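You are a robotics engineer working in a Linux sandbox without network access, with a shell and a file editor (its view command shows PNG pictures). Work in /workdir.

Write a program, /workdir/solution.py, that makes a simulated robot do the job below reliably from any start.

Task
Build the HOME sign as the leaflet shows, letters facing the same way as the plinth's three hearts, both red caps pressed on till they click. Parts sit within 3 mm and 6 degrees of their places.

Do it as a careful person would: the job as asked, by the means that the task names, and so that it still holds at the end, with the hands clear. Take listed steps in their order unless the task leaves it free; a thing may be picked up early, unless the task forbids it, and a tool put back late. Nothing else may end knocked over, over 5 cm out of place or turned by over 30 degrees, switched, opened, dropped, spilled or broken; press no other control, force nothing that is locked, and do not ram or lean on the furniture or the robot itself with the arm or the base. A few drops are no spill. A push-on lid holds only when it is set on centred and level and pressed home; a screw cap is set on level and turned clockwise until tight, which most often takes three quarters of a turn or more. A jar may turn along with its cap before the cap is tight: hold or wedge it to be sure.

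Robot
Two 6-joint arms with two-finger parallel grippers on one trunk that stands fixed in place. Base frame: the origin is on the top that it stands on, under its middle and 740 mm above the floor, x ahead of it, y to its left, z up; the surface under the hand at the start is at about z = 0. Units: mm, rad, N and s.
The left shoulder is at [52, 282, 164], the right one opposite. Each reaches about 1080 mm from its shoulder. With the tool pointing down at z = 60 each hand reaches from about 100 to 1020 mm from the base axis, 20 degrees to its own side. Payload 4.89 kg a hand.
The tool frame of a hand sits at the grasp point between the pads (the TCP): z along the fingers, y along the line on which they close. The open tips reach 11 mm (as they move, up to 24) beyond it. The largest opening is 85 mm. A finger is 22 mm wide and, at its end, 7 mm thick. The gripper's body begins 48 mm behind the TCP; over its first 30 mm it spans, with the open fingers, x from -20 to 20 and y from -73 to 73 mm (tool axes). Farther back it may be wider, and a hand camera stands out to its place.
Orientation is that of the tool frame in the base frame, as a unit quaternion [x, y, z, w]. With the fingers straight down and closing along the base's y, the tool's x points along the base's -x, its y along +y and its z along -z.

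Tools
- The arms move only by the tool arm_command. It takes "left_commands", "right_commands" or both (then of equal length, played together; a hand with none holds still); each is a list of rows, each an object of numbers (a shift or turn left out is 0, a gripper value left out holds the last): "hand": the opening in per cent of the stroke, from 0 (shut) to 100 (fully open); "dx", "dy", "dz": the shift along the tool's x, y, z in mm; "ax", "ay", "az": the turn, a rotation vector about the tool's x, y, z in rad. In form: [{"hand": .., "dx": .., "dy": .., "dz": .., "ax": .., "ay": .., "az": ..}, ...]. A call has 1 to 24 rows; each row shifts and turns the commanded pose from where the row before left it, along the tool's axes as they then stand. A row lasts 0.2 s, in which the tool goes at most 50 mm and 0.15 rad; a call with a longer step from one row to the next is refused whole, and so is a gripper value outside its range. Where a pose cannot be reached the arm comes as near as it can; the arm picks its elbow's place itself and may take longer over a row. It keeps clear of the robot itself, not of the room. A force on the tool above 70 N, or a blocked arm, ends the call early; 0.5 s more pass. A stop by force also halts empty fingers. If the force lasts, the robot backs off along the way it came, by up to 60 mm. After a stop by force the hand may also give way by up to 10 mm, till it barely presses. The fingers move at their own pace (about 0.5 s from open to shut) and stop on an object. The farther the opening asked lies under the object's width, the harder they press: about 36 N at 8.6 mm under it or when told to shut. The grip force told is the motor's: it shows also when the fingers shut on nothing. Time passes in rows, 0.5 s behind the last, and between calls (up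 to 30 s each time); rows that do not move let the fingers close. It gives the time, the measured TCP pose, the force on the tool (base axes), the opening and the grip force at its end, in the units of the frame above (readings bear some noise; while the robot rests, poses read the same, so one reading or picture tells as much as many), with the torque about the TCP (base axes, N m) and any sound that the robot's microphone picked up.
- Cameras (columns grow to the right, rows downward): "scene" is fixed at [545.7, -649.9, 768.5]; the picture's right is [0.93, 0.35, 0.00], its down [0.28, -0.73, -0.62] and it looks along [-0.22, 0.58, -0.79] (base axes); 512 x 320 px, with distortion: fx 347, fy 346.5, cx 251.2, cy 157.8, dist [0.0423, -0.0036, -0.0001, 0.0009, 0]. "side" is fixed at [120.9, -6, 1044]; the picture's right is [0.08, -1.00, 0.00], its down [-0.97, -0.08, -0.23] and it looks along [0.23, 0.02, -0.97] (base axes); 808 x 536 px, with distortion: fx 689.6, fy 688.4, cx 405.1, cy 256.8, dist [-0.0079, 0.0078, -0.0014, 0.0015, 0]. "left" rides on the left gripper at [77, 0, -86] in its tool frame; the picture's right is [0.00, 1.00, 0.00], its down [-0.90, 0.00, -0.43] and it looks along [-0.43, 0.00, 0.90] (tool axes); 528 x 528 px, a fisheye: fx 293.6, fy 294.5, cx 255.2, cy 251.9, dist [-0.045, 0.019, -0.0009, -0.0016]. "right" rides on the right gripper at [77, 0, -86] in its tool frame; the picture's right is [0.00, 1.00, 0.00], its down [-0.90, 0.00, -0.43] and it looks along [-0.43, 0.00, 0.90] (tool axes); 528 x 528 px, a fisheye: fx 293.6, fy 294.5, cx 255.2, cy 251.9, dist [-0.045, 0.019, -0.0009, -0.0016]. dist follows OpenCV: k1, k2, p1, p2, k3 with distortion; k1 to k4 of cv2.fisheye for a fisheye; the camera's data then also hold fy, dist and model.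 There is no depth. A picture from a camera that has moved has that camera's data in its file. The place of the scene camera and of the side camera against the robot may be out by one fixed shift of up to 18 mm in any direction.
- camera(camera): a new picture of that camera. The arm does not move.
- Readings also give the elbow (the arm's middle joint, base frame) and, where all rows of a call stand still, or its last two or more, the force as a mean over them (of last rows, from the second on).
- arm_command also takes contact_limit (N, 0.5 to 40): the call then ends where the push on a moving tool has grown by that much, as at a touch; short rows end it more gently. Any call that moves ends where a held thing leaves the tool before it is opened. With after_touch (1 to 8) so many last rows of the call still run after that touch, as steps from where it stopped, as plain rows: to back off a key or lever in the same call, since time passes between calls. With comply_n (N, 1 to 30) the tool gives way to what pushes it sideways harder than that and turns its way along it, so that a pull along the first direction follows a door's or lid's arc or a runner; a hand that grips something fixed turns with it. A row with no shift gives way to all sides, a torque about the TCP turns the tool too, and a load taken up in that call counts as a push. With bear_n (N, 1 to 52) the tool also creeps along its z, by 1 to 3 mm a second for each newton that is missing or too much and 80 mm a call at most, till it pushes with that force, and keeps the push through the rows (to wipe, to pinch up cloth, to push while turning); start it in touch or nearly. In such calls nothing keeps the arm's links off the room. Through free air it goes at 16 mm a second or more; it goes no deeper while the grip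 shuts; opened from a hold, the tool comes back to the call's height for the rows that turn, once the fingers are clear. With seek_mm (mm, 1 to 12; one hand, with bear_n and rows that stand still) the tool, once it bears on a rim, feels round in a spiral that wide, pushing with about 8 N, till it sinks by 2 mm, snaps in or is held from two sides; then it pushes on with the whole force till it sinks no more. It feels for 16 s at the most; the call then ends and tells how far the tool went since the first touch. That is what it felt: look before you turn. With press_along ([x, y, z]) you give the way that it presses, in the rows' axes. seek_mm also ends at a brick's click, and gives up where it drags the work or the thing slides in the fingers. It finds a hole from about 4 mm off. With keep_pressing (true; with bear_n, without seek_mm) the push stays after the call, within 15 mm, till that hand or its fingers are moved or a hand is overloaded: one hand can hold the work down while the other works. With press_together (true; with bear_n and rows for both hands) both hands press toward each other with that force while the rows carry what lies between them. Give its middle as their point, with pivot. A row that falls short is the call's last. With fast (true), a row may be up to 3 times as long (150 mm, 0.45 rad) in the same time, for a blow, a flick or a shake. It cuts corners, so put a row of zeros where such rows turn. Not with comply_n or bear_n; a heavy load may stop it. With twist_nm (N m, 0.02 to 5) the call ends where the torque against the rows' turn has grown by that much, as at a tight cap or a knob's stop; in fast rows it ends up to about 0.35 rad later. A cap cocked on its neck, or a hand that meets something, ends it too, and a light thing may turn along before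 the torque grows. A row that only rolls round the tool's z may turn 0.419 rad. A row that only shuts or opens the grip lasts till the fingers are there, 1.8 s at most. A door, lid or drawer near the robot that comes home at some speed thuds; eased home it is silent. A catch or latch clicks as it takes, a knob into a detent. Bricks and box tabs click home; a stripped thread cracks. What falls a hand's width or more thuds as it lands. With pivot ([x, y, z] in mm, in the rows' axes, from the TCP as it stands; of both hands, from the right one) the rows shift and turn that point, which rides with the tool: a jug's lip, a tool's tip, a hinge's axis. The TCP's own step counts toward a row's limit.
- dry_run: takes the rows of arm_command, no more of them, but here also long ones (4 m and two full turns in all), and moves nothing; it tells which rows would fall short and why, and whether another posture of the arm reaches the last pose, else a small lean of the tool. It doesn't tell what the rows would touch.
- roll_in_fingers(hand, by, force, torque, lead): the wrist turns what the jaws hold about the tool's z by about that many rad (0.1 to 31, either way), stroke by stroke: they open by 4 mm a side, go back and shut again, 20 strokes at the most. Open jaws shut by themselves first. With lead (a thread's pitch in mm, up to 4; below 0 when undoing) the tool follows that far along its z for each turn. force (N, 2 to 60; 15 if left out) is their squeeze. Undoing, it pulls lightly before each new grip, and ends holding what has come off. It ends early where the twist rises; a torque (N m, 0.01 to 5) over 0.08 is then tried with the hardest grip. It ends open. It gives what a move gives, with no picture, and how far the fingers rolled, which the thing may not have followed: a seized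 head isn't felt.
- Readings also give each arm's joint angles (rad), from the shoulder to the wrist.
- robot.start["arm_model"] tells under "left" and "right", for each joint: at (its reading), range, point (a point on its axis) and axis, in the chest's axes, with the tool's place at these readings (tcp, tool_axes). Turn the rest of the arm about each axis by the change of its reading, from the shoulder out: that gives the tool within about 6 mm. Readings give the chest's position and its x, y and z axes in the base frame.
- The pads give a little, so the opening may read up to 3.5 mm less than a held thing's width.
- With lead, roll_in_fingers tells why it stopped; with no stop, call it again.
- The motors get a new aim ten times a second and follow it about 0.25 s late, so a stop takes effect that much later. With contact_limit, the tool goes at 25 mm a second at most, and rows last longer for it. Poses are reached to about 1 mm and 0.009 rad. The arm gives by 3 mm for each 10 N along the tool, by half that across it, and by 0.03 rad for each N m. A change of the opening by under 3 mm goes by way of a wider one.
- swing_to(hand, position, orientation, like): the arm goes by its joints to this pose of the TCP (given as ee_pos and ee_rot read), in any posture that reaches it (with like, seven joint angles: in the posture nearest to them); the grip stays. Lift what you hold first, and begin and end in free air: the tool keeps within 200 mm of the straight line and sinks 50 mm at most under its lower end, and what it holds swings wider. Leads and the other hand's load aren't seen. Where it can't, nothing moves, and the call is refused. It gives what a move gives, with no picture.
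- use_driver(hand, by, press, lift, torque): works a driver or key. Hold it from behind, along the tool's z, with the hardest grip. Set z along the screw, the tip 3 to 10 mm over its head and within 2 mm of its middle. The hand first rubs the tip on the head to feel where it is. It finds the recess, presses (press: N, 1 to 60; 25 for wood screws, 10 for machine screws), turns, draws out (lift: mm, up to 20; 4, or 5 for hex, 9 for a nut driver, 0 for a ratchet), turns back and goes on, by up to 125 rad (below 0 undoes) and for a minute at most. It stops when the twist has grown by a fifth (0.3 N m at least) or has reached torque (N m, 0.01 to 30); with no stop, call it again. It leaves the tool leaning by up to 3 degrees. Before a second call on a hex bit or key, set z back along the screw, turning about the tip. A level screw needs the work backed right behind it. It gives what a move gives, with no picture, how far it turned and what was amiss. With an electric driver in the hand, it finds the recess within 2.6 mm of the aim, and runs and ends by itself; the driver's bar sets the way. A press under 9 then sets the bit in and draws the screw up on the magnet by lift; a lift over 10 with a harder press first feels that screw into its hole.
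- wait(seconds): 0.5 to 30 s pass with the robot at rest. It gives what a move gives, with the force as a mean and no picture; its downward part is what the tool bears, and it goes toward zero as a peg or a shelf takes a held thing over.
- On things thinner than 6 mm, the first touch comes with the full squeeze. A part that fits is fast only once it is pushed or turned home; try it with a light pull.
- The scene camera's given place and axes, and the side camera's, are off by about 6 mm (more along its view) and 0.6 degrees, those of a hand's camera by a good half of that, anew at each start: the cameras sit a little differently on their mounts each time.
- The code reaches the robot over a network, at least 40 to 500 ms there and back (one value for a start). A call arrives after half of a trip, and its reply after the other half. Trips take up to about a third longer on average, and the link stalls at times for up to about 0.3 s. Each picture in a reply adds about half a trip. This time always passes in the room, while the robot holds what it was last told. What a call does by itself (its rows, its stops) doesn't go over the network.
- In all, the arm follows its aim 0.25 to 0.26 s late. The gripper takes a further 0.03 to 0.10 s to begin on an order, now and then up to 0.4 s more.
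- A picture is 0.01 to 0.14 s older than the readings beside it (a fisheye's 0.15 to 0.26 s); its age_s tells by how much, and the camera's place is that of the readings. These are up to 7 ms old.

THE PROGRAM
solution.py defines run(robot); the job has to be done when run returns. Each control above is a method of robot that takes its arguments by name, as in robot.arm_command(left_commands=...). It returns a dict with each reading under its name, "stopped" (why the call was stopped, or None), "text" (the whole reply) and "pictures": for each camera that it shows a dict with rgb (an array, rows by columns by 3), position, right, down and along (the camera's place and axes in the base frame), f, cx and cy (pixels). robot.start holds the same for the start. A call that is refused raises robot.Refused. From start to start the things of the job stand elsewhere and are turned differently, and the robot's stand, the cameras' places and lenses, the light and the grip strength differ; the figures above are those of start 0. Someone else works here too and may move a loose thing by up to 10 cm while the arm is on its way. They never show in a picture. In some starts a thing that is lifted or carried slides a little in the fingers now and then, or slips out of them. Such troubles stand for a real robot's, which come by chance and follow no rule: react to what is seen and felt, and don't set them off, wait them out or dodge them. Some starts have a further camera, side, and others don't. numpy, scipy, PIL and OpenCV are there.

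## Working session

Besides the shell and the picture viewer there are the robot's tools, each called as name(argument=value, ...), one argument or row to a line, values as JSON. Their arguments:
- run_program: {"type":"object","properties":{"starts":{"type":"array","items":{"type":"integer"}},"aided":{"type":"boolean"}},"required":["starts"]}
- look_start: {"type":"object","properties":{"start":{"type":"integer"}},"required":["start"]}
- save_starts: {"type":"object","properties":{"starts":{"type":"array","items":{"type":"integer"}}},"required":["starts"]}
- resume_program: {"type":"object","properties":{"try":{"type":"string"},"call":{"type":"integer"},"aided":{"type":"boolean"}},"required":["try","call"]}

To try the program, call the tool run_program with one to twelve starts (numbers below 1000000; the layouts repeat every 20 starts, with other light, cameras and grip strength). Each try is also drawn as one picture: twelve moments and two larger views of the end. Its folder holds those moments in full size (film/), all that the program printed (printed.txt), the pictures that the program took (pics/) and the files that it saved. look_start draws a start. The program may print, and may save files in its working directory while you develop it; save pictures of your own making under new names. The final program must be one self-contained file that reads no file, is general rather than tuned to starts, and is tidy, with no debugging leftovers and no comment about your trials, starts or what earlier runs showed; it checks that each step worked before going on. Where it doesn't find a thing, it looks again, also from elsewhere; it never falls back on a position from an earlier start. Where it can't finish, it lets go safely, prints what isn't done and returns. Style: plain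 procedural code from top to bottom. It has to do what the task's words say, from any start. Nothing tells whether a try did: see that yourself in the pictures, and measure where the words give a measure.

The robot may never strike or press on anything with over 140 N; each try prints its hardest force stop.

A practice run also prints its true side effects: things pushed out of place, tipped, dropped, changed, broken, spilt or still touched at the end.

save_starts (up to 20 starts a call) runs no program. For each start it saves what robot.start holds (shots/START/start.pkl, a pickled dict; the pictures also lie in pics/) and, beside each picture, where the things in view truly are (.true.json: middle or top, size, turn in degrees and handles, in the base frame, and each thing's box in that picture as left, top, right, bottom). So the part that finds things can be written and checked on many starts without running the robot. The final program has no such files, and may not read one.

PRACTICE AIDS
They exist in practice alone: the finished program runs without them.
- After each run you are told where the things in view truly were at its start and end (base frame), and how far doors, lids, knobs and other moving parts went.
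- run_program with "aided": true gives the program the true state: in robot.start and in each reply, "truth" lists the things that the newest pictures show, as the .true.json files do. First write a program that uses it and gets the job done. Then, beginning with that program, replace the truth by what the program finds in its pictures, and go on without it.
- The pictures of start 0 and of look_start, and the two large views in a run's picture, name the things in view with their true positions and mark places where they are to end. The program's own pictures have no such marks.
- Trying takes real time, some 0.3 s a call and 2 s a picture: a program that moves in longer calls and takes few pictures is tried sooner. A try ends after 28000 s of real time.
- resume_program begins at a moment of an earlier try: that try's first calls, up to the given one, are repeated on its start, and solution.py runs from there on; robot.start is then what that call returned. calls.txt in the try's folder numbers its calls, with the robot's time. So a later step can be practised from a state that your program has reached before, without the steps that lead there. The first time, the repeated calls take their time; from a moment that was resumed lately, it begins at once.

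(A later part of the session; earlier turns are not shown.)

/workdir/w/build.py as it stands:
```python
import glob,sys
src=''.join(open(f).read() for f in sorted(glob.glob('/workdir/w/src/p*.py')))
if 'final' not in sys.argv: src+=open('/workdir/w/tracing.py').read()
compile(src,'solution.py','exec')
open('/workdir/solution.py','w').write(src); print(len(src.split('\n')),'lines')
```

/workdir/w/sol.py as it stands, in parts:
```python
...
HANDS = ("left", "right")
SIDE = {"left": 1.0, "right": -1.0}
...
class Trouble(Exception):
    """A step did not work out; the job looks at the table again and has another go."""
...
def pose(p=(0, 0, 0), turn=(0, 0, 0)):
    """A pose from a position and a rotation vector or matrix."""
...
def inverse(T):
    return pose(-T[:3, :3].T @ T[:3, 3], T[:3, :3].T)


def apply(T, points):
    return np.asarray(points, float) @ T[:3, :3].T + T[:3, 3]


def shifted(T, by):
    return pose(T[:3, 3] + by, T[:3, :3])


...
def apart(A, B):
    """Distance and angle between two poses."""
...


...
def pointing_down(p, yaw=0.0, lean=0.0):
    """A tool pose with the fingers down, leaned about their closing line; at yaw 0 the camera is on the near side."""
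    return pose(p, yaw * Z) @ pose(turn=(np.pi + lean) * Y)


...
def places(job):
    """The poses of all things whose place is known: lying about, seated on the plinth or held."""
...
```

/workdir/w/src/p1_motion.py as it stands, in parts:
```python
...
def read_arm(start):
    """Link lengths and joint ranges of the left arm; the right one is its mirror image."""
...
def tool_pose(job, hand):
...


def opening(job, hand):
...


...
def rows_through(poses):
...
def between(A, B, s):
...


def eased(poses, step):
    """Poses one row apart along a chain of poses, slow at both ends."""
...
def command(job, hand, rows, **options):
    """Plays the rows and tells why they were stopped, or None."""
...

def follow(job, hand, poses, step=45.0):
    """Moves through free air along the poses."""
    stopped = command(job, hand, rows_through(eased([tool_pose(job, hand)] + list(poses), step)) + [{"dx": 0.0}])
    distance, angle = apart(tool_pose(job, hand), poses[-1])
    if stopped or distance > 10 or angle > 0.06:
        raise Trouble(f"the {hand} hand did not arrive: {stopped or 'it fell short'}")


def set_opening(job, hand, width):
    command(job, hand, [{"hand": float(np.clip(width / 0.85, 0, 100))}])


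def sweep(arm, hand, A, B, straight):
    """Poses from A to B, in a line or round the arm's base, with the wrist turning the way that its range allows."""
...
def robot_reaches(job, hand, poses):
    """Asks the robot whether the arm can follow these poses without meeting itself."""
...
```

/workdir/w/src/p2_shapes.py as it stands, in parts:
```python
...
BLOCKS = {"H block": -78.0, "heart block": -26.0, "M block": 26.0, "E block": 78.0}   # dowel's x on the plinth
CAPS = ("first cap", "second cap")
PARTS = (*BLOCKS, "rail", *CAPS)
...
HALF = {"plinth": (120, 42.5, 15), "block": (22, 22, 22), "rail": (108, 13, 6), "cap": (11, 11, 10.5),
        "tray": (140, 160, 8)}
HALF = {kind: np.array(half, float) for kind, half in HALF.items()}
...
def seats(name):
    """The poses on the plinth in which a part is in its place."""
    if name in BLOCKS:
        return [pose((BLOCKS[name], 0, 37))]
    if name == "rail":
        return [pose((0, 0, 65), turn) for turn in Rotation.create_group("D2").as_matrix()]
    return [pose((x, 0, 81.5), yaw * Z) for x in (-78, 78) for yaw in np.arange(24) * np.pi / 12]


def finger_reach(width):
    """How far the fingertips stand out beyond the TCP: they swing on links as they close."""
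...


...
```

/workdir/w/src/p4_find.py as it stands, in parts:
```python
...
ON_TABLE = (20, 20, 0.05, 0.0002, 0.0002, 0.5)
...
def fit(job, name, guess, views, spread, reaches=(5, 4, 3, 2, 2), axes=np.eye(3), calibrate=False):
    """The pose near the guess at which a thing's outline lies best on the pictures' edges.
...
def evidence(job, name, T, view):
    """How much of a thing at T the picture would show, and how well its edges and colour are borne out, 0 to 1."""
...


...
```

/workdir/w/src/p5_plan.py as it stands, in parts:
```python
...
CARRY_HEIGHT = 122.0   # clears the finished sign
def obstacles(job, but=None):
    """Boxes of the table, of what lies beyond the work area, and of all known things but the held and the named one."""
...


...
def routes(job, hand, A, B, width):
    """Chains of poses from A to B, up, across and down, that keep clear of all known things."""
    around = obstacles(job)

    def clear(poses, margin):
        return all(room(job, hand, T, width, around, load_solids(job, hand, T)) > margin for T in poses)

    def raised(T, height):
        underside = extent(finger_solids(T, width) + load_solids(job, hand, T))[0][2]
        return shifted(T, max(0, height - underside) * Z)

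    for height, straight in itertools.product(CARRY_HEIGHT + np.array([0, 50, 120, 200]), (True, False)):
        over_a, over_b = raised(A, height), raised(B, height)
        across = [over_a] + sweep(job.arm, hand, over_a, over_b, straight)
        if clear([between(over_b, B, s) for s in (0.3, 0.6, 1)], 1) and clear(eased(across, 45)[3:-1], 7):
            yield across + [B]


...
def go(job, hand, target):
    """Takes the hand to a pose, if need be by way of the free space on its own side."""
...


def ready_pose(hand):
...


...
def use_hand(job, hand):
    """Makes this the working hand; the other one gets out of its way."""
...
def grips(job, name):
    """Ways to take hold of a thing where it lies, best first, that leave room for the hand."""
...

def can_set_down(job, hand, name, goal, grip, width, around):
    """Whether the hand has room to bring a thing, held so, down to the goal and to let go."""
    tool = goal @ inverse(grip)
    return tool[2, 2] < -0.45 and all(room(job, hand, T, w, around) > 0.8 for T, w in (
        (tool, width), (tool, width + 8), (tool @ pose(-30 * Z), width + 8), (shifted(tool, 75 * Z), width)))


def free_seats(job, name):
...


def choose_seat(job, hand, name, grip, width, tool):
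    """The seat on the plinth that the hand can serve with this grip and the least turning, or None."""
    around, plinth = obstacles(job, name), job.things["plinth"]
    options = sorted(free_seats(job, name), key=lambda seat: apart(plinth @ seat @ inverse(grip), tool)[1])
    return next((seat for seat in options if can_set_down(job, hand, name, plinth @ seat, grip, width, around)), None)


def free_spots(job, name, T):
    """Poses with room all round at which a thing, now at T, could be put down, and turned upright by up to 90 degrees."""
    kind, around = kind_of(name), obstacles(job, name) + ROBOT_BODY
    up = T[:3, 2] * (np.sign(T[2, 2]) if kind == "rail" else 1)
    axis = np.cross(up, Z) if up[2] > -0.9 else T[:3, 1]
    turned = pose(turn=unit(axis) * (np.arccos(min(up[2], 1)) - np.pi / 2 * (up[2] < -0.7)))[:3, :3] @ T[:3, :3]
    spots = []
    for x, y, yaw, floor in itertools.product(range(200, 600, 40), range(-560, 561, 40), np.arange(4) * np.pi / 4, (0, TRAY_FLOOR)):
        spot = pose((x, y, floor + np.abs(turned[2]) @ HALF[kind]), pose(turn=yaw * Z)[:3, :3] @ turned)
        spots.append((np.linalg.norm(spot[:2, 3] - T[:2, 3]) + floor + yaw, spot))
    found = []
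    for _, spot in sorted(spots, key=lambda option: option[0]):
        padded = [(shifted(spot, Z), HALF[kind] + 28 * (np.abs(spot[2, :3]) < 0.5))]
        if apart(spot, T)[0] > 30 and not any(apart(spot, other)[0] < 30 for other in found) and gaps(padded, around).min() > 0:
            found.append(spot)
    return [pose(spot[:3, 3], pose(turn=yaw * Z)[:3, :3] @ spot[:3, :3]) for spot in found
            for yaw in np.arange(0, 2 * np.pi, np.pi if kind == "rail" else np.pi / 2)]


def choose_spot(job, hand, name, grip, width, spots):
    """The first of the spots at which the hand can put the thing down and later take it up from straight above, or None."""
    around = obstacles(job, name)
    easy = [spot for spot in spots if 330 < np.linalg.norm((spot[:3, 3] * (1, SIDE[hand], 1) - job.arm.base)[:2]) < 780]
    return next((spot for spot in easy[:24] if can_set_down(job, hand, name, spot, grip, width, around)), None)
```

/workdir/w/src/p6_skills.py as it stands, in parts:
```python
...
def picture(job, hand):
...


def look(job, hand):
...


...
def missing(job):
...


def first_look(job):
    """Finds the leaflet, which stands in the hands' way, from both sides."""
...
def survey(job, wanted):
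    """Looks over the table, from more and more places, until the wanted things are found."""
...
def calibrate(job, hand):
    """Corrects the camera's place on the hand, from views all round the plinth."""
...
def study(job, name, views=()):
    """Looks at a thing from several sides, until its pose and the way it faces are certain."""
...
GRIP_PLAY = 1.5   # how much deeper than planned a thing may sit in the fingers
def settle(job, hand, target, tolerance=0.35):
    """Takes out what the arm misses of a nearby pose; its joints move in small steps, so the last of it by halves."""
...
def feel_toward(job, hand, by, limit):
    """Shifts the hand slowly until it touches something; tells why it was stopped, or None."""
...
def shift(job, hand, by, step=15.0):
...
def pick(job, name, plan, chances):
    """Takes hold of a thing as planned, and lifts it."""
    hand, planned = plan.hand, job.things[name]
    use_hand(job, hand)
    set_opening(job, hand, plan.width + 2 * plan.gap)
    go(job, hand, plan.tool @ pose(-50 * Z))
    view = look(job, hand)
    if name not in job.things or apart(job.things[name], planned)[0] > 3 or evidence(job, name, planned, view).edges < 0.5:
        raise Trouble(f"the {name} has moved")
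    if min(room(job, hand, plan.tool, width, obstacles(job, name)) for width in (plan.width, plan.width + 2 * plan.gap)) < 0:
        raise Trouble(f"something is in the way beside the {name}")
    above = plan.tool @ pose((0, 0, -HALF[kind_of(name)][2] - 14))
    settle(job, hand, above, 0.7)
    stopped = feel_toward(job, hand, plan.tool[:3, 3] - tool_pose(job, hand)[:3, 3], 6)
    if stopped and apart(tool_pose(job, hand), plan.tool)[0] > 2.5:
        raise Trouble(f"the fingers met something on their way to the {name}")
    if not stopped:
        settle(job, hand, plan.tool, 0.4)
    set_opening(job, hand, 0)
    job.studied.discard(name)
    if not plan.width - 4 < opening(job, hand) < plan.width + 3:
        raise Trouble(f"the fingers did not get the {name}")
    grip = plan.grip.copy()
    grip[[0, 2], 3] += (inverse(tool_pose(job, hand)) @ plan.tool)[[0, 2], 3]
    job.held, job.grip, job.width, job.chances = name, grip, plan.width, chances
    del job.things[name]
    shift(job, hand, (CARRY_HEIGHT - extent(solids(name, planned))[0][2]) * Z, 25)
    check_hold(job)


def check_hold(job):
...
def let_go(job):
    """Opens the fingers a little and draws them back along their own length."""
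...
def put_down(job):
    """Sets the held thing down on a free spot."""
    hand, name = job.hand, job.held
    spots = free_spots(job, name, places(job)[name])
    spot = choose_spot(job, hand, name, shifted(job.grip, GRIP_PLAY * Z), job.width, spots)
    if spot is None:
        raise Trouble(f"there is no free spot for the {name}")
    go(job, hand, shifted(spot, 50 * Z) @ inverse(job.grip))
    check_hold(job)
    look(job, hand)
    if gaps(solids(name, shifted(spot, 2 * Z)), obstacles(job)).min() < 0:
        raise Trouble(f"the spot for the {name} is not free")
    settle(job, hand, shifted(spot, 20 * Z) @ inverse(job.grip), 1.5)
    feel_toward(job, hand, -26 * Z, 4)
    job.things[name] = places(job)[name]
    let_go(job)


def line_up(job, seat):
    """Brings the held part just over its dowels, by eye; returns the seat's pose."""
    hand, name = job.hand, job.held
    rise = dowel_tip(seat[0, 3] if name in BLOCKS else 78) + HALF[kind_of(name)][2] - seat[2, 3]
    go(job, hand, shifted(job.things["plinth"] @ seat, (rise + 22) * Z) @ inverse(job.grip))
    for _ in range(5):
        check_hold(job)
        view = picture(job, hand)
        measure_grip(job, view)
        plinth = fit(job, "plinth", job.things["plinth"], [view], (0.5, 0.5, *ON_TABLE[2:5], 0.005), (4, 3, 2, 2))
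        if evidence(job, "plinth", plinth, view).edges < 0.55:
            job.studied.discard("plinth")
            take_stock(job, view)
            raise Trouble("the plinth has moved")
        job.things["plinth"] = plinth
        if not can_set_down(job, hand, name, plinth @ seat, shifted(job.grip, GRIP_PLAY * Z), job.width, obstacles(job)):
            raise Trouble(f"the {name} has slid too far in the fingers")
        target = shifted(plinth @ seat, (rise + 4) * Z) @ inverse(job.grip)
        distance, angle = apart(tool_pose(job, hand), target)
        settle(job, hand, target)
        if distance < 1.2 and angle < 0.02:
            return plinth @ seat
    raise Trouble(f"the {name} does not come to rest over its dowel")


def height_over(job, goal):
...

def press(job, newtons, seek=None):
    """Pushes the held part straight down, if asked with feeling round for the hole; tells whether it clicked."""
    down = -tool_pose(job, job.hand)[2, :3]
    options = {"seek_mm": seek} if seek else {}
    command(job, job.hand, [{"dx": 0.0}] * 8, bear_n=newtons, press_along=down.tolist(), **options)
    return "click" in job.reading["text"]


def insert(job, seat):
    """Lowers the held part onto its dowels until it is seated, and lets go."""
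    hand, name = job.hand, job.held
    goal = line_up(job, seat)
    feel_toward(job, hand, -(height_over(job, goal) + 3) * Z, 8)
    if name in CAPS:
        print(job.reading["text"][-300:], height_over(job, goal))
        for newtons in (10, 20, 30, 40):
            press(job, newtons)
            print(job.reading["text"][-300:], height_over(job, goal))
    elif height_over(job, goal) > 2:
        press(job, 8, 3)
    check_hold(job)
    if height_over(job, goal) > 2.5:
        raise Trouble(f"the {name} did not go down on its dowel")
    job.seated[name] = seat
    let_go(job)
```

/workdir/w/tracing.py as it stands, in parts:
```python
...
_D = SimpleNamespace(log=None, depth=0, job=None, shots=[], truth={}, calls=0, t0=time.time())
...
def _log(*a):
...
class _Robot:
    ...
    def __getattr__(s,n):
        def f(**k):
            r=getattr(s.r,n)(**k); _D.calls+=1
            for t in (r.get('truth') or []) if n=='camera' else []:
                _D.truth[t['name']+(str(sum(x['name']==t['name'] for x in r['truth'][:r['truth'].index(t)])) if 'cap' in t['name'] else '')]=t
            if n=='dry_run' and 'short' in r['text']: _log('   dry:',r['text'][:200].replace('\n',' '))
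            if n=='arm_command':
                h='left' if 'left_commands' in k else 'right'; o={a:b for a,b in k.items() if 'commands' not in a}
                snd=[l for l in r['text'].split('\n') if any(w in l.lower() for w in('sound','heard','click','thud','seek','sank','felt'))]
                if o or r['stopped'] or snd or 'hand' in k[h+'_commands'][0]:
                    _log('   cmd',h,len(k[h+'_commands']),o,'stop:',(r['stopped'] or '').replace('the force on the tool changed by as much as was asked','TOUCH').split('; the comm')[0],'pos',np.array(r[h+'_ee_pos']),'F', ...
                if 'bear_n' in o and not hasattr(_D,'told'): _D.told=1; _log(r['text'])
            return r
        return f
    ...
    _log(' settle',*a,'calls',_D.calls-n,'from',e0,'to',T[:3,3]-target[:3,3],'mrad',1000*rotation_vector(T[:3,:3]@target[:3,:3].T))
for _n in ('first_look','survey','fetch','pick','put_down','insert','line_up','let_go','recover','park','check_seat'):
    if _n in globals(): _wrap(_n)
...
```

```bash
cd /workdir/w
python3 - <<'E'
f='src/p1_motion.py'; s=open(f).read()
a=s.index('def follow'); b=s.index('def set_opening')
s=s[:a]+'''def follow(job, hand, poses, step=45.0):
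    """Moves through free air along the poses."""
    for chain in (list(poses), [poses[-1]]):
        stopped = command(job, hand, rows_through(eased([tool_pose(job, hand)] + chain, step)) + [{"dx": 0.0}])
        distance, angle = apart(tool_pose(job, hand), poses[-1])
        if not stopped and distance < 8 and angle < 0.06:
            return
        if stopped or distance > 30:
            break
    raise Trouble(f"the {hand} hand did not arrive: {stopped or 'it fell short'}")


'''+s[b:]
open(f,'w').write(s)
f='src/p2_shapes.py'; s=open(f).read()
s=s.replace("pose((x, 0, 81.5), yaw * Z)","pose((x, 0, 82.3), yaw * Z)")
open(f,'w').write(s)
f='src/p4_find.py'; s=open(f).read()
s=s.replace("-550)","-560)").replace(" 550)"," 560)")
open(f,'w').write(s)
f='src/p5_plan.py'; s=open(f).read()
a=s.index('    for height, straight in itertools'); b=s.index('def go(')
s=s[:a]+'''    if not clear([B, shifted(B, 20 * Z)], 1):
        return
    for margin, height, straight in itertools.product((7, 2), CARRY_HEIGHT + np.array([0, 50, 120, 200]), (True, False)):
        over_a, over_b = raised(A, height), raised(B, height)
        across = [over_a] + sweep(job.arm, hand, over_a, over_b, straight)
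        if clear([between(over_b, B, s) for s in (0, 0.3, 0.6)], 1) and clear(eased(across, 45)[3:-1], margin):
            yield across + [B]


def way_to(job, hand, target, onward=()):
    """A safe way for the hand to a pose, from which the arm can also go on to the onward poses; or None."""
    use_hand(job, hand)
    start = tool_pose(job, hand)
    for poses in itertools.islice(routes(job, hand, start, target, opening(job, hand)), 4):
        if robot_reaches(job, hand, eased([start, *poses, *onward], 45)):
            return poses
    return None


def try_going(job, hand, target, onward=()):
    poses = way_to(job, hand, target, onward)
    if poses:
        follow(job, hand, poses)
    return bool(poses)


'''+s[b:]
a=s.index('def choose_seat'); b=s.index('def free_spots')
s=s[:a]+'''def usable_seats(job, hand, name, grip, width, tool):
    """The seats on the plinth for which the hand has room with this grip, those with the least turning first."""
    around, plinth = obstacles(job, name), job.things["plinth"]
    for seat in sorted(free_seats(job, name), key=lambda seat: apart(plinth @ seat @ inverse(grip), tool)[1]):
        if can_set_down(job, hand, name, plinth @ seat, grip, width, around):
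            yield plinth @ seat


def first_reachable(job, hand, goals, grip):
    """The first of some goals for a thing, held so, to which the arm has a way; or None."""
    for goal in itertools.islice(goals, 4):
        tool = goal @ inverse(grip)
        if way_to(job, hand, shifted(tool, 95 * Z), [tool]):
            return goal
    return None


'''+s[b:]
a=s.index('def choose_spot')
s=s[:a]+'''def usable_spots(job, hand, name, grip, width, spots):
    """The spots at which the hand has room to put the thing down, and can later take it up from straight above."""
    around = obstacles(job, name)
    easy = [spot for spot in spots if 330 < np.linalg.norm((spot[:3, 3] * (1, SIDE[hand], 1) - job.arm.base)[:2]) < 780]
    return (spot for spot in easy[:32] if can_set_down(job, hand, name, spot, grip, width, around))
'''
s=s.replace("def can_set_down(job, hand, name, goal, grip, width, around):","def can_set_down(job, hand, goal, grip, width, around):").replace("can_set_down(job, hand, name, ","can_set_down(job, hand, ")
open(f,'w').write(s)

f='src/p6_skills.py'; s=open(f).read()
s=s.replace("can_set_down(job, hand, name, ","can_set_down(job, hand, ")
s=s.replace('''    """Takes hold of a thing as planned, and lifts it."""
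    hand, planned = plan.hand, job.things[name]
    use_hand(job, hand)
    set_opening(job, hand, plan.width + 2 * plan.gap)
    go(job, hand, plan.tool @ pose(-50 * Z))
''','''    """From above a thing, takes hold of it as planned, and lifts it."""
    hand, planned = plan.hand, job.things[name]
''')
s=s.replace('''    spots = free_spots(job, name, places(job)[name])
    spot = choose_spot(job, hand, name, shifted(job.grip, GRIP_PLAY * Z), job.width, spots)
''','''    spots = usable_spots(job, hand, name, shifted(job.grip, GRIP_PLAY * Z), job.width, free_spots(job, name, places(job)[name]))
    spot = first_reachable(job, hand, spots, job.grip)
''')
s=s.replace("shifted(spot, 20 * Z) @ inverse(job.grip), 1.5)\n    feel_toward(job, hand, -26 * Z, 4)","shifted(spot, 35 * Z) @ inverse(job.grip), 1.5)\n    feel_toward(job, hand, -42 * Z, 4)")
a=s.index('def press(')
s=s[:a]+'''def press(job, newtons, seek=None):
    """Pushes straight down, if asked with feeling round for the hole."""
    down = -tool_pose(job, job.hand)[2, :3]
    options = {"seek_mm": seek} if seek else {}
    command(job, job.hand, [{"dx": 0.0}] * 8, bear_n=newtons, press_along=down.tolist(), **options)


def clicked(job):
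    heard = job.reading["text"].partition("heard:")[2].split("\\n")[0]
    return "snap" in heard or "click" in heard


def insert(job, goal):
    """Lowers the held part onto its dowels until it is seated, a cap until it clicks, and lets go."""
    hand, name = job.hand, job.held
    seat = inverse(job.things["plinth"]) @ goal
    goal = line_up(job, seat)
    feel_toward(job, hand, -(height_over(job, goal) + 3) * Z, 8)
    click = clicked(job)
    if height_over(job, goal) > 3 and not click:
        press(job, 8, 3.5)
        click = clicked(job)
    check_hold(job)
    if height_over(job, goal) > 3 and not click:
        raise Trouble(f"the {name} did not go down on its dowel")
    for newtons in (11, 15) if name in CAPS else ():
        if not click:
            press(job, newtons)
            click = clicked(job)
    job.seated[name] = seat
    if name in CAPS and not click:
        job.loose.add(name)
    let_go(job)
    check_seat(job, name)


def check_seat(job, name):
    """Looks whether a part sits in its place; if not, it counts as lying about again."""
    view = picture(job, job.hand)
    plinth = fit(job, "plinth", job.things["plinth"], [view], (0.5, 0.5, *ON_TABLE[2:5], 0.005), (4, 3, 2, 2))
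    goal = plinth @ job.seated[name]
    T = fit(job, name, goal, [view], (1, 1, 1, 0.01, 0.01, 0.1))
    distance, angle = apart(T, goal)
    if evidence(job, name, T, view).edges < 0.5 or distance > 2.5 or angle > 0.06 and name not in CAPS:
        del job.seated[name]
        job.loose.discard(name)
        job.things[name] = T
        raise Trouble(f"the {name} does not sit in its place")


def press_cap(job, name):
    """Presses a cap that sits loosely on its dowel home with the shut fingertips."""
    hand = job.hand
    top = apply(job.things["plinth"] @ job.seated[name], (HALF["cap"][2] + finger_reach(0)) * Z)
    set_opening(job, hand, 0)
    for yaw in np.arange(8) * np.pi / 4:
        touching = pointing_down(top, yaw)
        if try_going(job, hand, shifted(touching, 12 * Z), [touching]):
            settle(job, hand, shifted(touching, 8 * Z), 0.6)
            feel_toward(job, hand, -14 * Z, 6)
            for newtons in (15, 25, 35):
                if not clicked(job):
                    press(job, newtons)
            job.loose.discard(name)
            click = clicked(job)
            shift(job, hand, 40 * Z)
            set_opening(job, hand, 85)
            check_seat(job, name)
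            if not click:
                print(f"no click was heard from the {name}, though it is down in its place")
            return
    raise Trouble(f"the hand has no way to the {name}")
'''
open(f,'w').write(s)
E
cat > src/p7_run.py <<'E'


# ---------------------------------------------------------------- the job

def next_parts(job):
    """The parts of the leaflet's first unfinished step."""
    for step in (BLOCKS, ["rail"], CAPS):
        todo = [name for name in step if name not in job.seated or name in job.loose]
        if todo:
            return todo
    return []


def approach(job, name, goals_for):
    """Brings a hand over a thing, with the best grip for which there is also a goal; returns that plan, or None."""
    refusals = 0
    for plan in itertools.islice(grips(job, name), 250):
        goals = list(itertools.islice(goals_for(plan), 4))
        if not goals:
            continue
        use_hand(job, plan.hand)
        if first_reachable(job, plan.hand, goals, plan.grip) is not None:
            set_opening(job, plan.hand, plan.width + 2 * plan.gap)
            if try_going(job, plan.hand, plan.tool @ pose(-50 * Z), [plan.tool]):
                return plan
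        refusals += 1
        if refusals > 25:
            break
    return None


def fetch(job, name):
    """Takes a part up for its seat or, where it lies too awkwardly for that, to move it to a better spot."""
    study(job, name)
    if name in job.studied:
        plan = approach(job, name, lambda p: usable_seats(job, p.hand, name, p.grip, p.width, p.tool))
        if plan:
            return pick(job, name, plan, chances=3)
    spots = free_spots(job, name, job.things[name])
    plan = approach(job, name, lambda p: usable_spots(job, p.hand, name, p.grip, p.width, spots))
    if not plan:
        raise Trouble(f"no hand gets a grip on the {name}")
    pick(job, name, plan, chances=0)


def deliver(job):
    """Seats the held part if it can be; otherwise puts it down, to take it anew."""
    hand, goal = job.hand, None
    if job.chances > 0:
        job.chances -= 1
        goals = usable_seats(job, hand, job.held, shifted(job.grip, GRIP_PLAY * Z), job.width, tool_pose(job, hand))
        goal = first_reachable(job, hand, goals, job.grip)
    if goal is None:
        put_down(job)
    else:
        insert(job, goal)


def advance(job, name):
    """Does the next thing that the sign needs, on the way to seating this part."""
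    if "leaflet" not in job.things:
        first_look(job)
        survey(job, missing(job))
    survey(job, ["plinth"])
    for hand in [job.hand] + [other for other in HANDS if other != job.hand]:
        if hand not in job.calibrated:
            study(job, "plinth", calibrate(job, hand))
    if "plinth" not in job.studied:
        study(job, "plinth")
    if "plinth" not in job.studied:
        raise Trouble("the plinth's hearts are not to be seen")
    if job.held:
        deliver(job)
    elif name in job.loose:
        press_cap(job, name)
    else:
        survey(job, [name])
        fetch(job, name)


def recover(job):
    """After a trouble: up into free air, with the part if it is still held, and a new look."""
    hand = job.hand
    job.reading = job.robot.wait(seconds=1.5)
    if job.held and opening(job, hand) < job.width - 5:
        job.held = None
    if not job.held and tool_pose(job, hand)[2, 3] < 130 and opening(job, hand) > 5:
        set_opening(job, hand, opening(job, hand) + 4)
    shift(job, hand, max(0, 190 - tool_pose(job, hand)[2, 3]) * Z)
    if not job.held:
        set_opening(job, hand, 85)
    look(job, hand)


def run(robot):
    job = SimpleNamespace(robot=robot, reading=robot.start, arm=read_arm(robot.start), hand=None, white={}, views={},
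                          mount={hand: np.eye(4) for hand in HANDS}, calibrated=set(),
                          things={}, studied=set(), seated={}, loose=set(), held=None, grip=None, width=None, chances=0)
    troubles = dict.fromkeys(PARTS, 0)
    while next_parts(job):
        name = job.held or min(next_parts(job), key=lambda part: troubles[part] // 2)
        if troubles[name] > 5:
            break
        try:
            advance(job, name)
        except Trouble as trouble:
            print(trouble)
            troubles[name] += 1
            recover(job)
    go(job, job.hand, ready_pose(job.hand))
E
python3 - <<'E'
s=open('/workdir/w/tracing.py').read()
s=s.replace("'park','check_seat')","'park','check_seat','press_cap')").replace("                if 'bear_n' in o and not hasattr(_D,'told'): _D.told=1; _log(r['text'])\n","")
s=s.replace("if any(w in l.lower() for w in('sound','heard','click','thud','seek','sank','felt'))","if not l.startswith(('left','right','chest','time','stopped in','truth')) and l.strip()")
open('/workdir/w/tracing.py','w').write(s)
E
cat > res.py <<'E'
import sys,glob,re
for d in sorted(glob.glob('/workdir/runs/%s_start*'%sys.argv[1])):
    L=open(d+'/log.txt').read().split('\n')
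    print(d.split('/')[-1],[l for l in L if 'END' in l][-1:], 'seeks',sum('seek_mm' in l for l in L),'put_downs',sum('> put_down' in l for l in L),'dry',sum('dry:' in l for l in L),'snaps',sum('snap' in l for l in L))
    for i,l in enumerate(L):
        if 'TROUBLE' in l or 'Error' in l or 'thud' in l: print('    %d:'%(i+1),l.strip()[:230])
E
python3 build.py
```

```text
1516 lines
```

run_program(
  starts=[41,42,43,44,45,46],
  aided=true,
)

```text
start 41: the program ran to its end; ended at 522 s after 312 calls; force stops 0; side effects: none; picture: runs/012_start41/film.png
truly, at the start (base frame, mm): sign plinth middle [315.0, -105.0, 50.0], turned -90.0 degrees; black letter block middle [481.0, -136.0, 22.0], turned 18.0 degrees; white letter block middle [358.0, 102.0, 27.0], turned -161.0 degrees; blue letter block middle [216.0, -28.0, 22.0], turned -81.0 degrees; purple letter block middle [230.0, 271.0, 27.0], turned 112.0 degrees; sign rail middle [405.0, -396.0, 19.0], turned 96.0 degrees; red dowel cap middle [234.0, -332.0, 15.0], turned -74.0 degrees; red dowel cap middle [252.0, -423.0, 15.0], turned 140.0 degrees; letter tray middle [350.0, 185.0, 8.0], turned -90.0 degrees; sign leaflet middle [638.0, -105.0, 133.0], turned -90.0 degrees; rail tray middle [358.0, -392.0, 8.0], turned -93.0 degrees
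truly, at the end (base frame, mm): sign plinth middle [385.0, -90.0, 50.0], turned -92.0 degrees; black letter block middle [388.0, -12.0, 56.0], turned -92.0 degrees; white letter block middle [312.0, 83.0, 27.0], turned 71.0 degrees; blue letter block middle [384.0, -115.0, 56.0], turned -92.0 degrees; purple letter block middle [381.0, -167.0, 56.0], turned -92.0 degrees; sign rail middle [405.0, -396.0, 19.0], turned 96.0 degrees; red dowel cap middle [234.0, -332.0, 15.0], turned -74.0 degrees; red dowel cap middle [252.0, -423.0, 15.0], turned 140.0 degrees; sign leaflet middle [638.0, -105.0, 133.0], turned -90.0 degrees; rail tray middle [358.0, -392.0, 8.0], turned -93.0 degrees; letter tray middle [350.0, 185.0, 8.0], turned -90.0 degrees
the right hand did not arrive: stopped in row 8 (right hand): the held thing left the tool; the commanded pose is now the measured one
no hand gets a grip on the heart block
the right hand did not arrive: stopped in row 8 (right hand): the held thing left the tool; the commanded pose is now the measured one
no hand gets a grip on the heart block
no hand gets a grip on the heart block
no hand gets a grip on the heart block
no hand gets a grip on the heart block

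start 42: the program ran to its end; ended at 719 s after 349 calls; force stops 0; side effects: none; picture: runs/012_start42/film.png
truly, at the start (base frame, mm): sign plinth middle [312.0, -212.0, 50.0], turned -91.0 degrees; black letter block middle [403.0, -152.0, 22.0], turned -92.0 degrees; white letter block middle [325.0, 40.0, 27.0], turned 118.0 degrees; blue letter block middle [469.0, -100.0, 22.0], turned 102.0 degrees; purple letter block middle [326.0, 172.0, 27.0], turned -53.0 degrees; sign rail middle [368.0, -564.0, 15.0], turned -48.0 degrees; red dowel cap middle [401.0, -267.0, 10.0], turned -127.0 degrees; red dowel cap middle [189.0, -174.0, 10.0], turned 36.0 degrees; sign leaflet middle [642.0, -256.0, 133.0], turned -90.0 degrees; rail tray middle [311.0, -535.0, 8.0], turned -95.0 degrees; letter tray middle [356.0, 112.0, 8.0], turned -88.0 degrees
truly, at the end (base frame, mm): sign plinth middle [312.0, -212.0, 50.0], turned -91.0 degrees; black letter block middle [403.0, -152.0, 22.0], turned -92.0 degrees; white letter block middle [325.0, 40.0, 27.0], turned 118.0 degrees; blue letter block middle [469.0, -100.0, 22.0], turned 102.0 degrees; purple letter block middle [326.0, 172.0, 27.0], turned -53.0 degrees; sign rail middle [368.0, -564.0, 15.0], turned -48.0 degrees; red dowel cap middle [401.0, -267.0, 10.0], turned -127.0 degrees; red dowel cap middle [189.0, -174.0, 10.0], turned 36.0 degrees; sign leaflet middle [642.0, -256.0, 133.0], turned -90.0 degrees; letter tray middle [356.0, 112.0, 8.0], turned -88.0 degrees
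the plinth is not where it was
the plinth is not where it was
the plinth is not where it was
the plinth is not where it was
the plinth is not where it was
the plinth is not where it was
the plinth is not where it was
the plinth is not where it was
the plinth is not where it was
the plinth is not where it was
the plinth is not where it was
the plinth is not where it was
the plinth is not where it was
the plinth is not where it was
the plinth is not where it was
the plinth is not where it was
the plinth is not where it was
the plinth is not where it was
the plinth is not where it was
the plinth is not where it was
the plinth is not where it was
the plinth is not where it was
the plinth is not where it was
the plinth is not where it was

start 43: the program ran to its end; ended at 593 s after 363 calls; force stops 0; side effects: none; picture: runs/012_start43/film.png
truly, at the start (base frame, mm): sign plinth middle [224.0, -92.0, 50.0], turned -4.0 degrees; black letter block middle [470.0, 63.0, 27.0], turned -71.0 degrees; white letter block middle [384.0, 244.0, 27.0], turned 27.0 degrees; blue letter block middle [402.0, 148.0, 27.0], turned 98.0 degrees; purple letter block middle [280.0, 84.0, 27.0], turned -73.0 degrees; sign rail middle [327.0, -370.0, 18.0], turned 162.0 degrees; red dowel cap middle [315.0, -198.0, 10.0], turned -85.0 degrees; red dowel cap middle [201.0, -519.0, 15.0], turned -133.0 degrees; sign leaflet middle [645.0, -125.0, 133.0], turned -90.0 degrees; letter tray middle [357.0, 166.0, 8.0], turned -90.0 degrees; rail tray middle [349.0, -427.0, 8.0], turned -95.0 degrees
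truly, at the end (base frame, mm): sign plinth middle [224.0, -92.0, 50.0], turned -4.0 degrees; black letter block middle [147.0, -86.0, 56.0], turned -4.0 degrees; white letter block middle [198.0, -90.0, 56.0], turned -4.0 degrees; blue letter block middle [249.0, -95.0, 56.0], turned -4.0 degrees; purple letter block middle [302.0, -99.0, 56.0], turned -4.0 degrees; sign rail middle [223.0, -92.0, 84.0], turned 176.0 degrees; red dowel cap middle [302.0, -98.0, 101.0], turned -88.0 degrees; red dowel cap middle [146.0, -87.0, 101.0], turned -128.0 degrees; sign leaflet middle [645.0, -125.0, 133.0], turned -90.0 degrees; rail tray middle [349.0, -427.0, 8.0], turned -95.0 degrees; letter tray middle [357.0, 166.0, 8.0], turned -90.0 degrees

start 44: the program ran to its end; ended at 522 s after 361 calls; force stops 0; side effects: none; picture: runs/012_start44/film.png
truly, at the start (base frame, mm): sign plinth middle [336.0, 3.0, 50.0], turned -77.0 degrees; black letter block middle [210.0, -21.0, 22.0], turned -89.0 degrees; white letter block middle [447.0, 214.0, 27.0], turned -116.0 degrees; blue letter block middle [241.0, 420.0, 27.0], turned 11.0 degrees; purple letter block middle [218.0, 348.0, 27.0], turned 88.0 degrees; sign rail middle [283.0, -310.0, 11.0], turned 90.0 degrees; red dowel cap middle [396.0, -287.0, 15.0], turned -117.0 degrees; red dowel cap middle [408.0, -349.0, 15.0], turned 8.0 degrees; sign leaflet middle [628.0, -111.0, 133.0], turned -85.0 degrees; letter tray middle [324.0, 321.0, 8.0], turned -92.0 degrees; rail tray middle [336.0, -293.0, 8.0], turned -92.0 degrees
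truly, at the end (base frame, mm): sign plinth middle [336.0, 3.0, 50.0], turned -77.0 degrees; black letter block middle [318.0, 78.0, 56.0], turned -77.0 degrees; white letter block middle [330.0, 28.0, 56.0], turned -77.0 degrees; blue letter block middle [342.0, -23.0, 56.0], turned -77.0 degrees; purple letter block middle [354.0, -72.0, 56.0], turned -77.0 degrees; sign rail middle [336.0, 3.0, 84.0], turned 103.0 degrees; red dowel cap middle [318.0, 79.0, 101.0], turned -106.0 degrees; red dowel cap middle [354.0, -73.0, 101.0], turned 0.0 degrees; rail tray middle [336.0, -293.0, 8.0], turned -92.0 degrees; sign leaflet middle [628.0, -111.0, 133.0], turned -85.0 degrees
the left hand did not arrive: it fell short

start 45: the program ran to its end; ended at 802 s after 518 calls; force stops 0; side effects: none; picture: runs/012_start45/film.png
truly, at the start (base frame, mm): sign plinth middle [277.0, -147.0, 50.0], turned 24.0 degrees; black letter block middle [316.0, 228.0, 27.0], turned -59.0 degrees; white letter block middle [253.0, 141.0, 27.0], turned 21.0 degrees; blue letter block middle [476.0, -159.0, 22.0], turned -125.0 degrees; purple letter block middle [256.0, 286.0, 27.0], turned 81.0 degrees; sign rail middle [424.0, -365.0, 15.0], turned 122.0 degrees; red dowel cap middle [219.0, -348.0, 15.0], turned -174.0 degrees; red dowel cap middle [299.0, -379.0, 15.0], turned 174.0 degrees; sign leaflet middle [638.0, -105.0, 133.0], turned -90.0 degrees; letter tray middle [339.0, 209.0, 8.0], turned -103.0 degrees; rail tray middle [350.0, -395.0, 8.0], turned -90.0 degrees
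truly, at the end (base frame, mm): sign plinth middle [278.0, -147.0, 50.0], turned 24.0 degrees; black letter block middle [206.0, -178.0, 56.0], turned 24.0 degrees; white letter block middle [254.0, -157.0, 56.0], turned 24.0 degrees; blue letter block middle [301.0, -136.0, 56.0], turned 24.0 degrees; purple letter block middle [349.0, -116.0, 56.0], turned 24.0 degrees; sign rail middle [278.0, -147.0, 84.0], turned 24.0 degrees; red dowel cap middle [206.0, -179.0, 101.0], turned -171.0 degrees; red dowel cap middle [349.0, -116.0, 101.0], turned -179.0 degrees; sign leaflet middle [638.0, -105.0, 133.0], turned -90.0 degrees; rail tray middle [350.0, -395.0, 8.0], turned -90.0 degrees
the plinth is not where it was
the left camera's views of the plinth do not agree
the left hand did not arrive: stopped in row 22 (left hand): the held thing left the tool; the commanded pose is now the measured one
the fingers met something on their way to the first cap

start 46: the program ran to its end; ended at 739 s after 476 calls; force stops 0; side effects: none; picture: runs/012_start46/film.png
truly, at the start (base frame, mm): sign plinth middle [246.0, -52.0, 50.0], turned 8.0 degrees; black letter block middle [402.0, 340.0, 27.0], turned -167.0 degrees; white letter block middle [190.0, 81.0, 22.0], turned -142.0 degrees; blue letter block middle [237.0, 287.0, 27.0], turned -44.0 degrees; purple letter block middle [323.0, 375.0, 27.0], turned -38.0 degrees; sign rail middle [315.0, -388.0, 11.0], turned -179.0 degrees; red dowel cap middle [283.0, -305.0, 15.0], turned -178.0 degrees; red dowel cap middle [500.0, -126.0, 10.0], turned -96.0 degrees; sign leaflet middle [638.0, -5.0, 133.0], turned -90.0 degrees; letter tray middle [360.0, 278.0, 8.0], turned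 -92.0 degrees; rail tray middle [331.0, -319.0, 8.0], turned -86.0 degrees
truly, at the end (base frame, mm): sign plinth middle [246.0, -110.0, 50.0], turned 2.0 degrees; black letter block middle [168.0, -112.0, 56.0], turned 1.0 degrees; white letter block middle [220.0, -110.0, 56.0], turned 2.0 degrees; blue letter block middle [272.0, -109.0, 56.0], turned 2.0 degrees; purple letter block middle [323.0, -107.0, 56.0], turned 1.0 degrees; sign rail middle [245.0, -110.0, 84.0], turned -178.0 degrees; red dowel cap middle [324.0, -108.0, 101.0], turned -173.0 degrees; red dowel cap middle [168.0, -112.0, 100.0], turned -92.0 degrees; rail tray middle [331.0, -319.0, 8.0], turned -86.0 degrees; sign leaflet middle [638.0, -5.0, 133.0], turned -90.0 degrees
the heart block does not sit in its place
the rail does not sit in its place
```

```bash
cd /workdir; ls; ls runs | tail -20; python3 w/res.py 012
```

```text
pics
runs
shots
solution.py
start0
w
004_start0
005_start0
006_start0
007_start23
007_start25
007_start31
007_start33
007_start36
007_start37
008_start40
009_start40
010_start40
011_start40
011_start41
012_start41
012_start42
012_start43
012_start44
012_start45
012_start46
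012_start41 ['END calls 312 pictures 55 real 454 s robot t 521.7'] seeks 0 put_downs 0 dry 0 snaps 0
    86: !! TROUBLE the right hand did not arrive: stopped in row 8 (right hand): the held thing left the tool; the commanded pose is now the measured one
    98: !! TROUBLE no hand gets a grip on the heart block
    121: !! TROUBLE the right hand did not arrive: stopped in row 8 (right hand): the held thing left the tool; the commanded pose is now the measured one
    195: !! TROUBLE no hand gets a grip on the heart block
    208: !! TROUBLE no hand gets a grip on the heart block
    219: !! TROUBLE no hand gets a grip on the heart block
    230: !! TROUBLE no hand gets a grip on the heart block
012_start42 ['END calls 349 pictures 81 real 508 s robot t 718.9'] seeks 0 put_downs 0 dry 0 snaps 0
    23: !! TROUBLE the plinth is not where it was
    49: !! TROUBLE the plinth is not where it was
    63: !! TROUBLE the plinth is not where it was
    80: !! TROUBLE the plinth is not where it was
    93: !! TROUBLE the plinth is not where it was
    105: !! TROUBLE the plinth is not where it was
    117: !! TROUBLE the plinth is not where it was
    129: !! TROUBLE the plinth is not where it was
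    147: !! TROUBLE the plinth is not where it was
    165: !! TROUBLE the plinth is not where it was
    177: !! TROUBLE the plinth is not where it was
    195: !! TROUBLE the plinth is not where it was
    209: !! TROUBLE the plinth is not where it was
    221: !! TROUBLE the plinth is not where it was
    233: !! TROUBLE the plinth is not where it was
    250: !! TROUBLE the plinth is not where it was
    267: !! TROUBLE the plinth is not where it was
    278: !! TROUBLE the plinth is not where it was
    289: !! TROUBLE the plinth is not where it was
    301: !! TROUBLE the plinth is not where it was
    319: !! TROUBLE the plinth is not where it was
    331: !! TROUBLE the plinth is not where it was
    345: !! TROUBLE the plinth is not where it was
    357: !! TROUBLE the plinth is not where it was
012_start43 ['END calls 363 pictures 53 real 471 s robot t 592.8'] seeks 0 put_downs 0 dry 5 snaps 2
012_start44 ['END calls 361 pictures 54 real 423 s robot t 521.6'] seeks 0 put_downs 0 dry 16 snaps 2
    156: !! TROUBLE the left hand did not arrive: it fell short
012_start45 ['END calls 518 pictures 72 real 578 s robot t 801.6'] seeks 0 put_downs 0 dry 14 snaps 2
    46: !! TROUBLE the plinth is not where it was
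    64: !! TROUBLE the left camera's views of the plinth do not agree
    199: cmd left 24 {} stop: stopped in row 22 (left hand): the held thing left the tool pos [254.1   6.5 158. ] F [-0.8  0.7 -0.3] w 0.2 t 449.5 heard: thud
    200: !! TROUBLE the left hand did not arrive: stopped in row 22 (left hand): the held thing left the tool; the commanded pose is now the measured one
    280: !! TROUBLE the fingers met something on their way to the first cap
012_start46 ['END calls 476 pictures 68 real 591 s robot t 739.4'] seeks 2 put_downs 0 dry 0 snaps 2
    116: !! TROUBLE the heart block does not sit in its place
    252: !! TROUBLE the rail does not sit in its place
```

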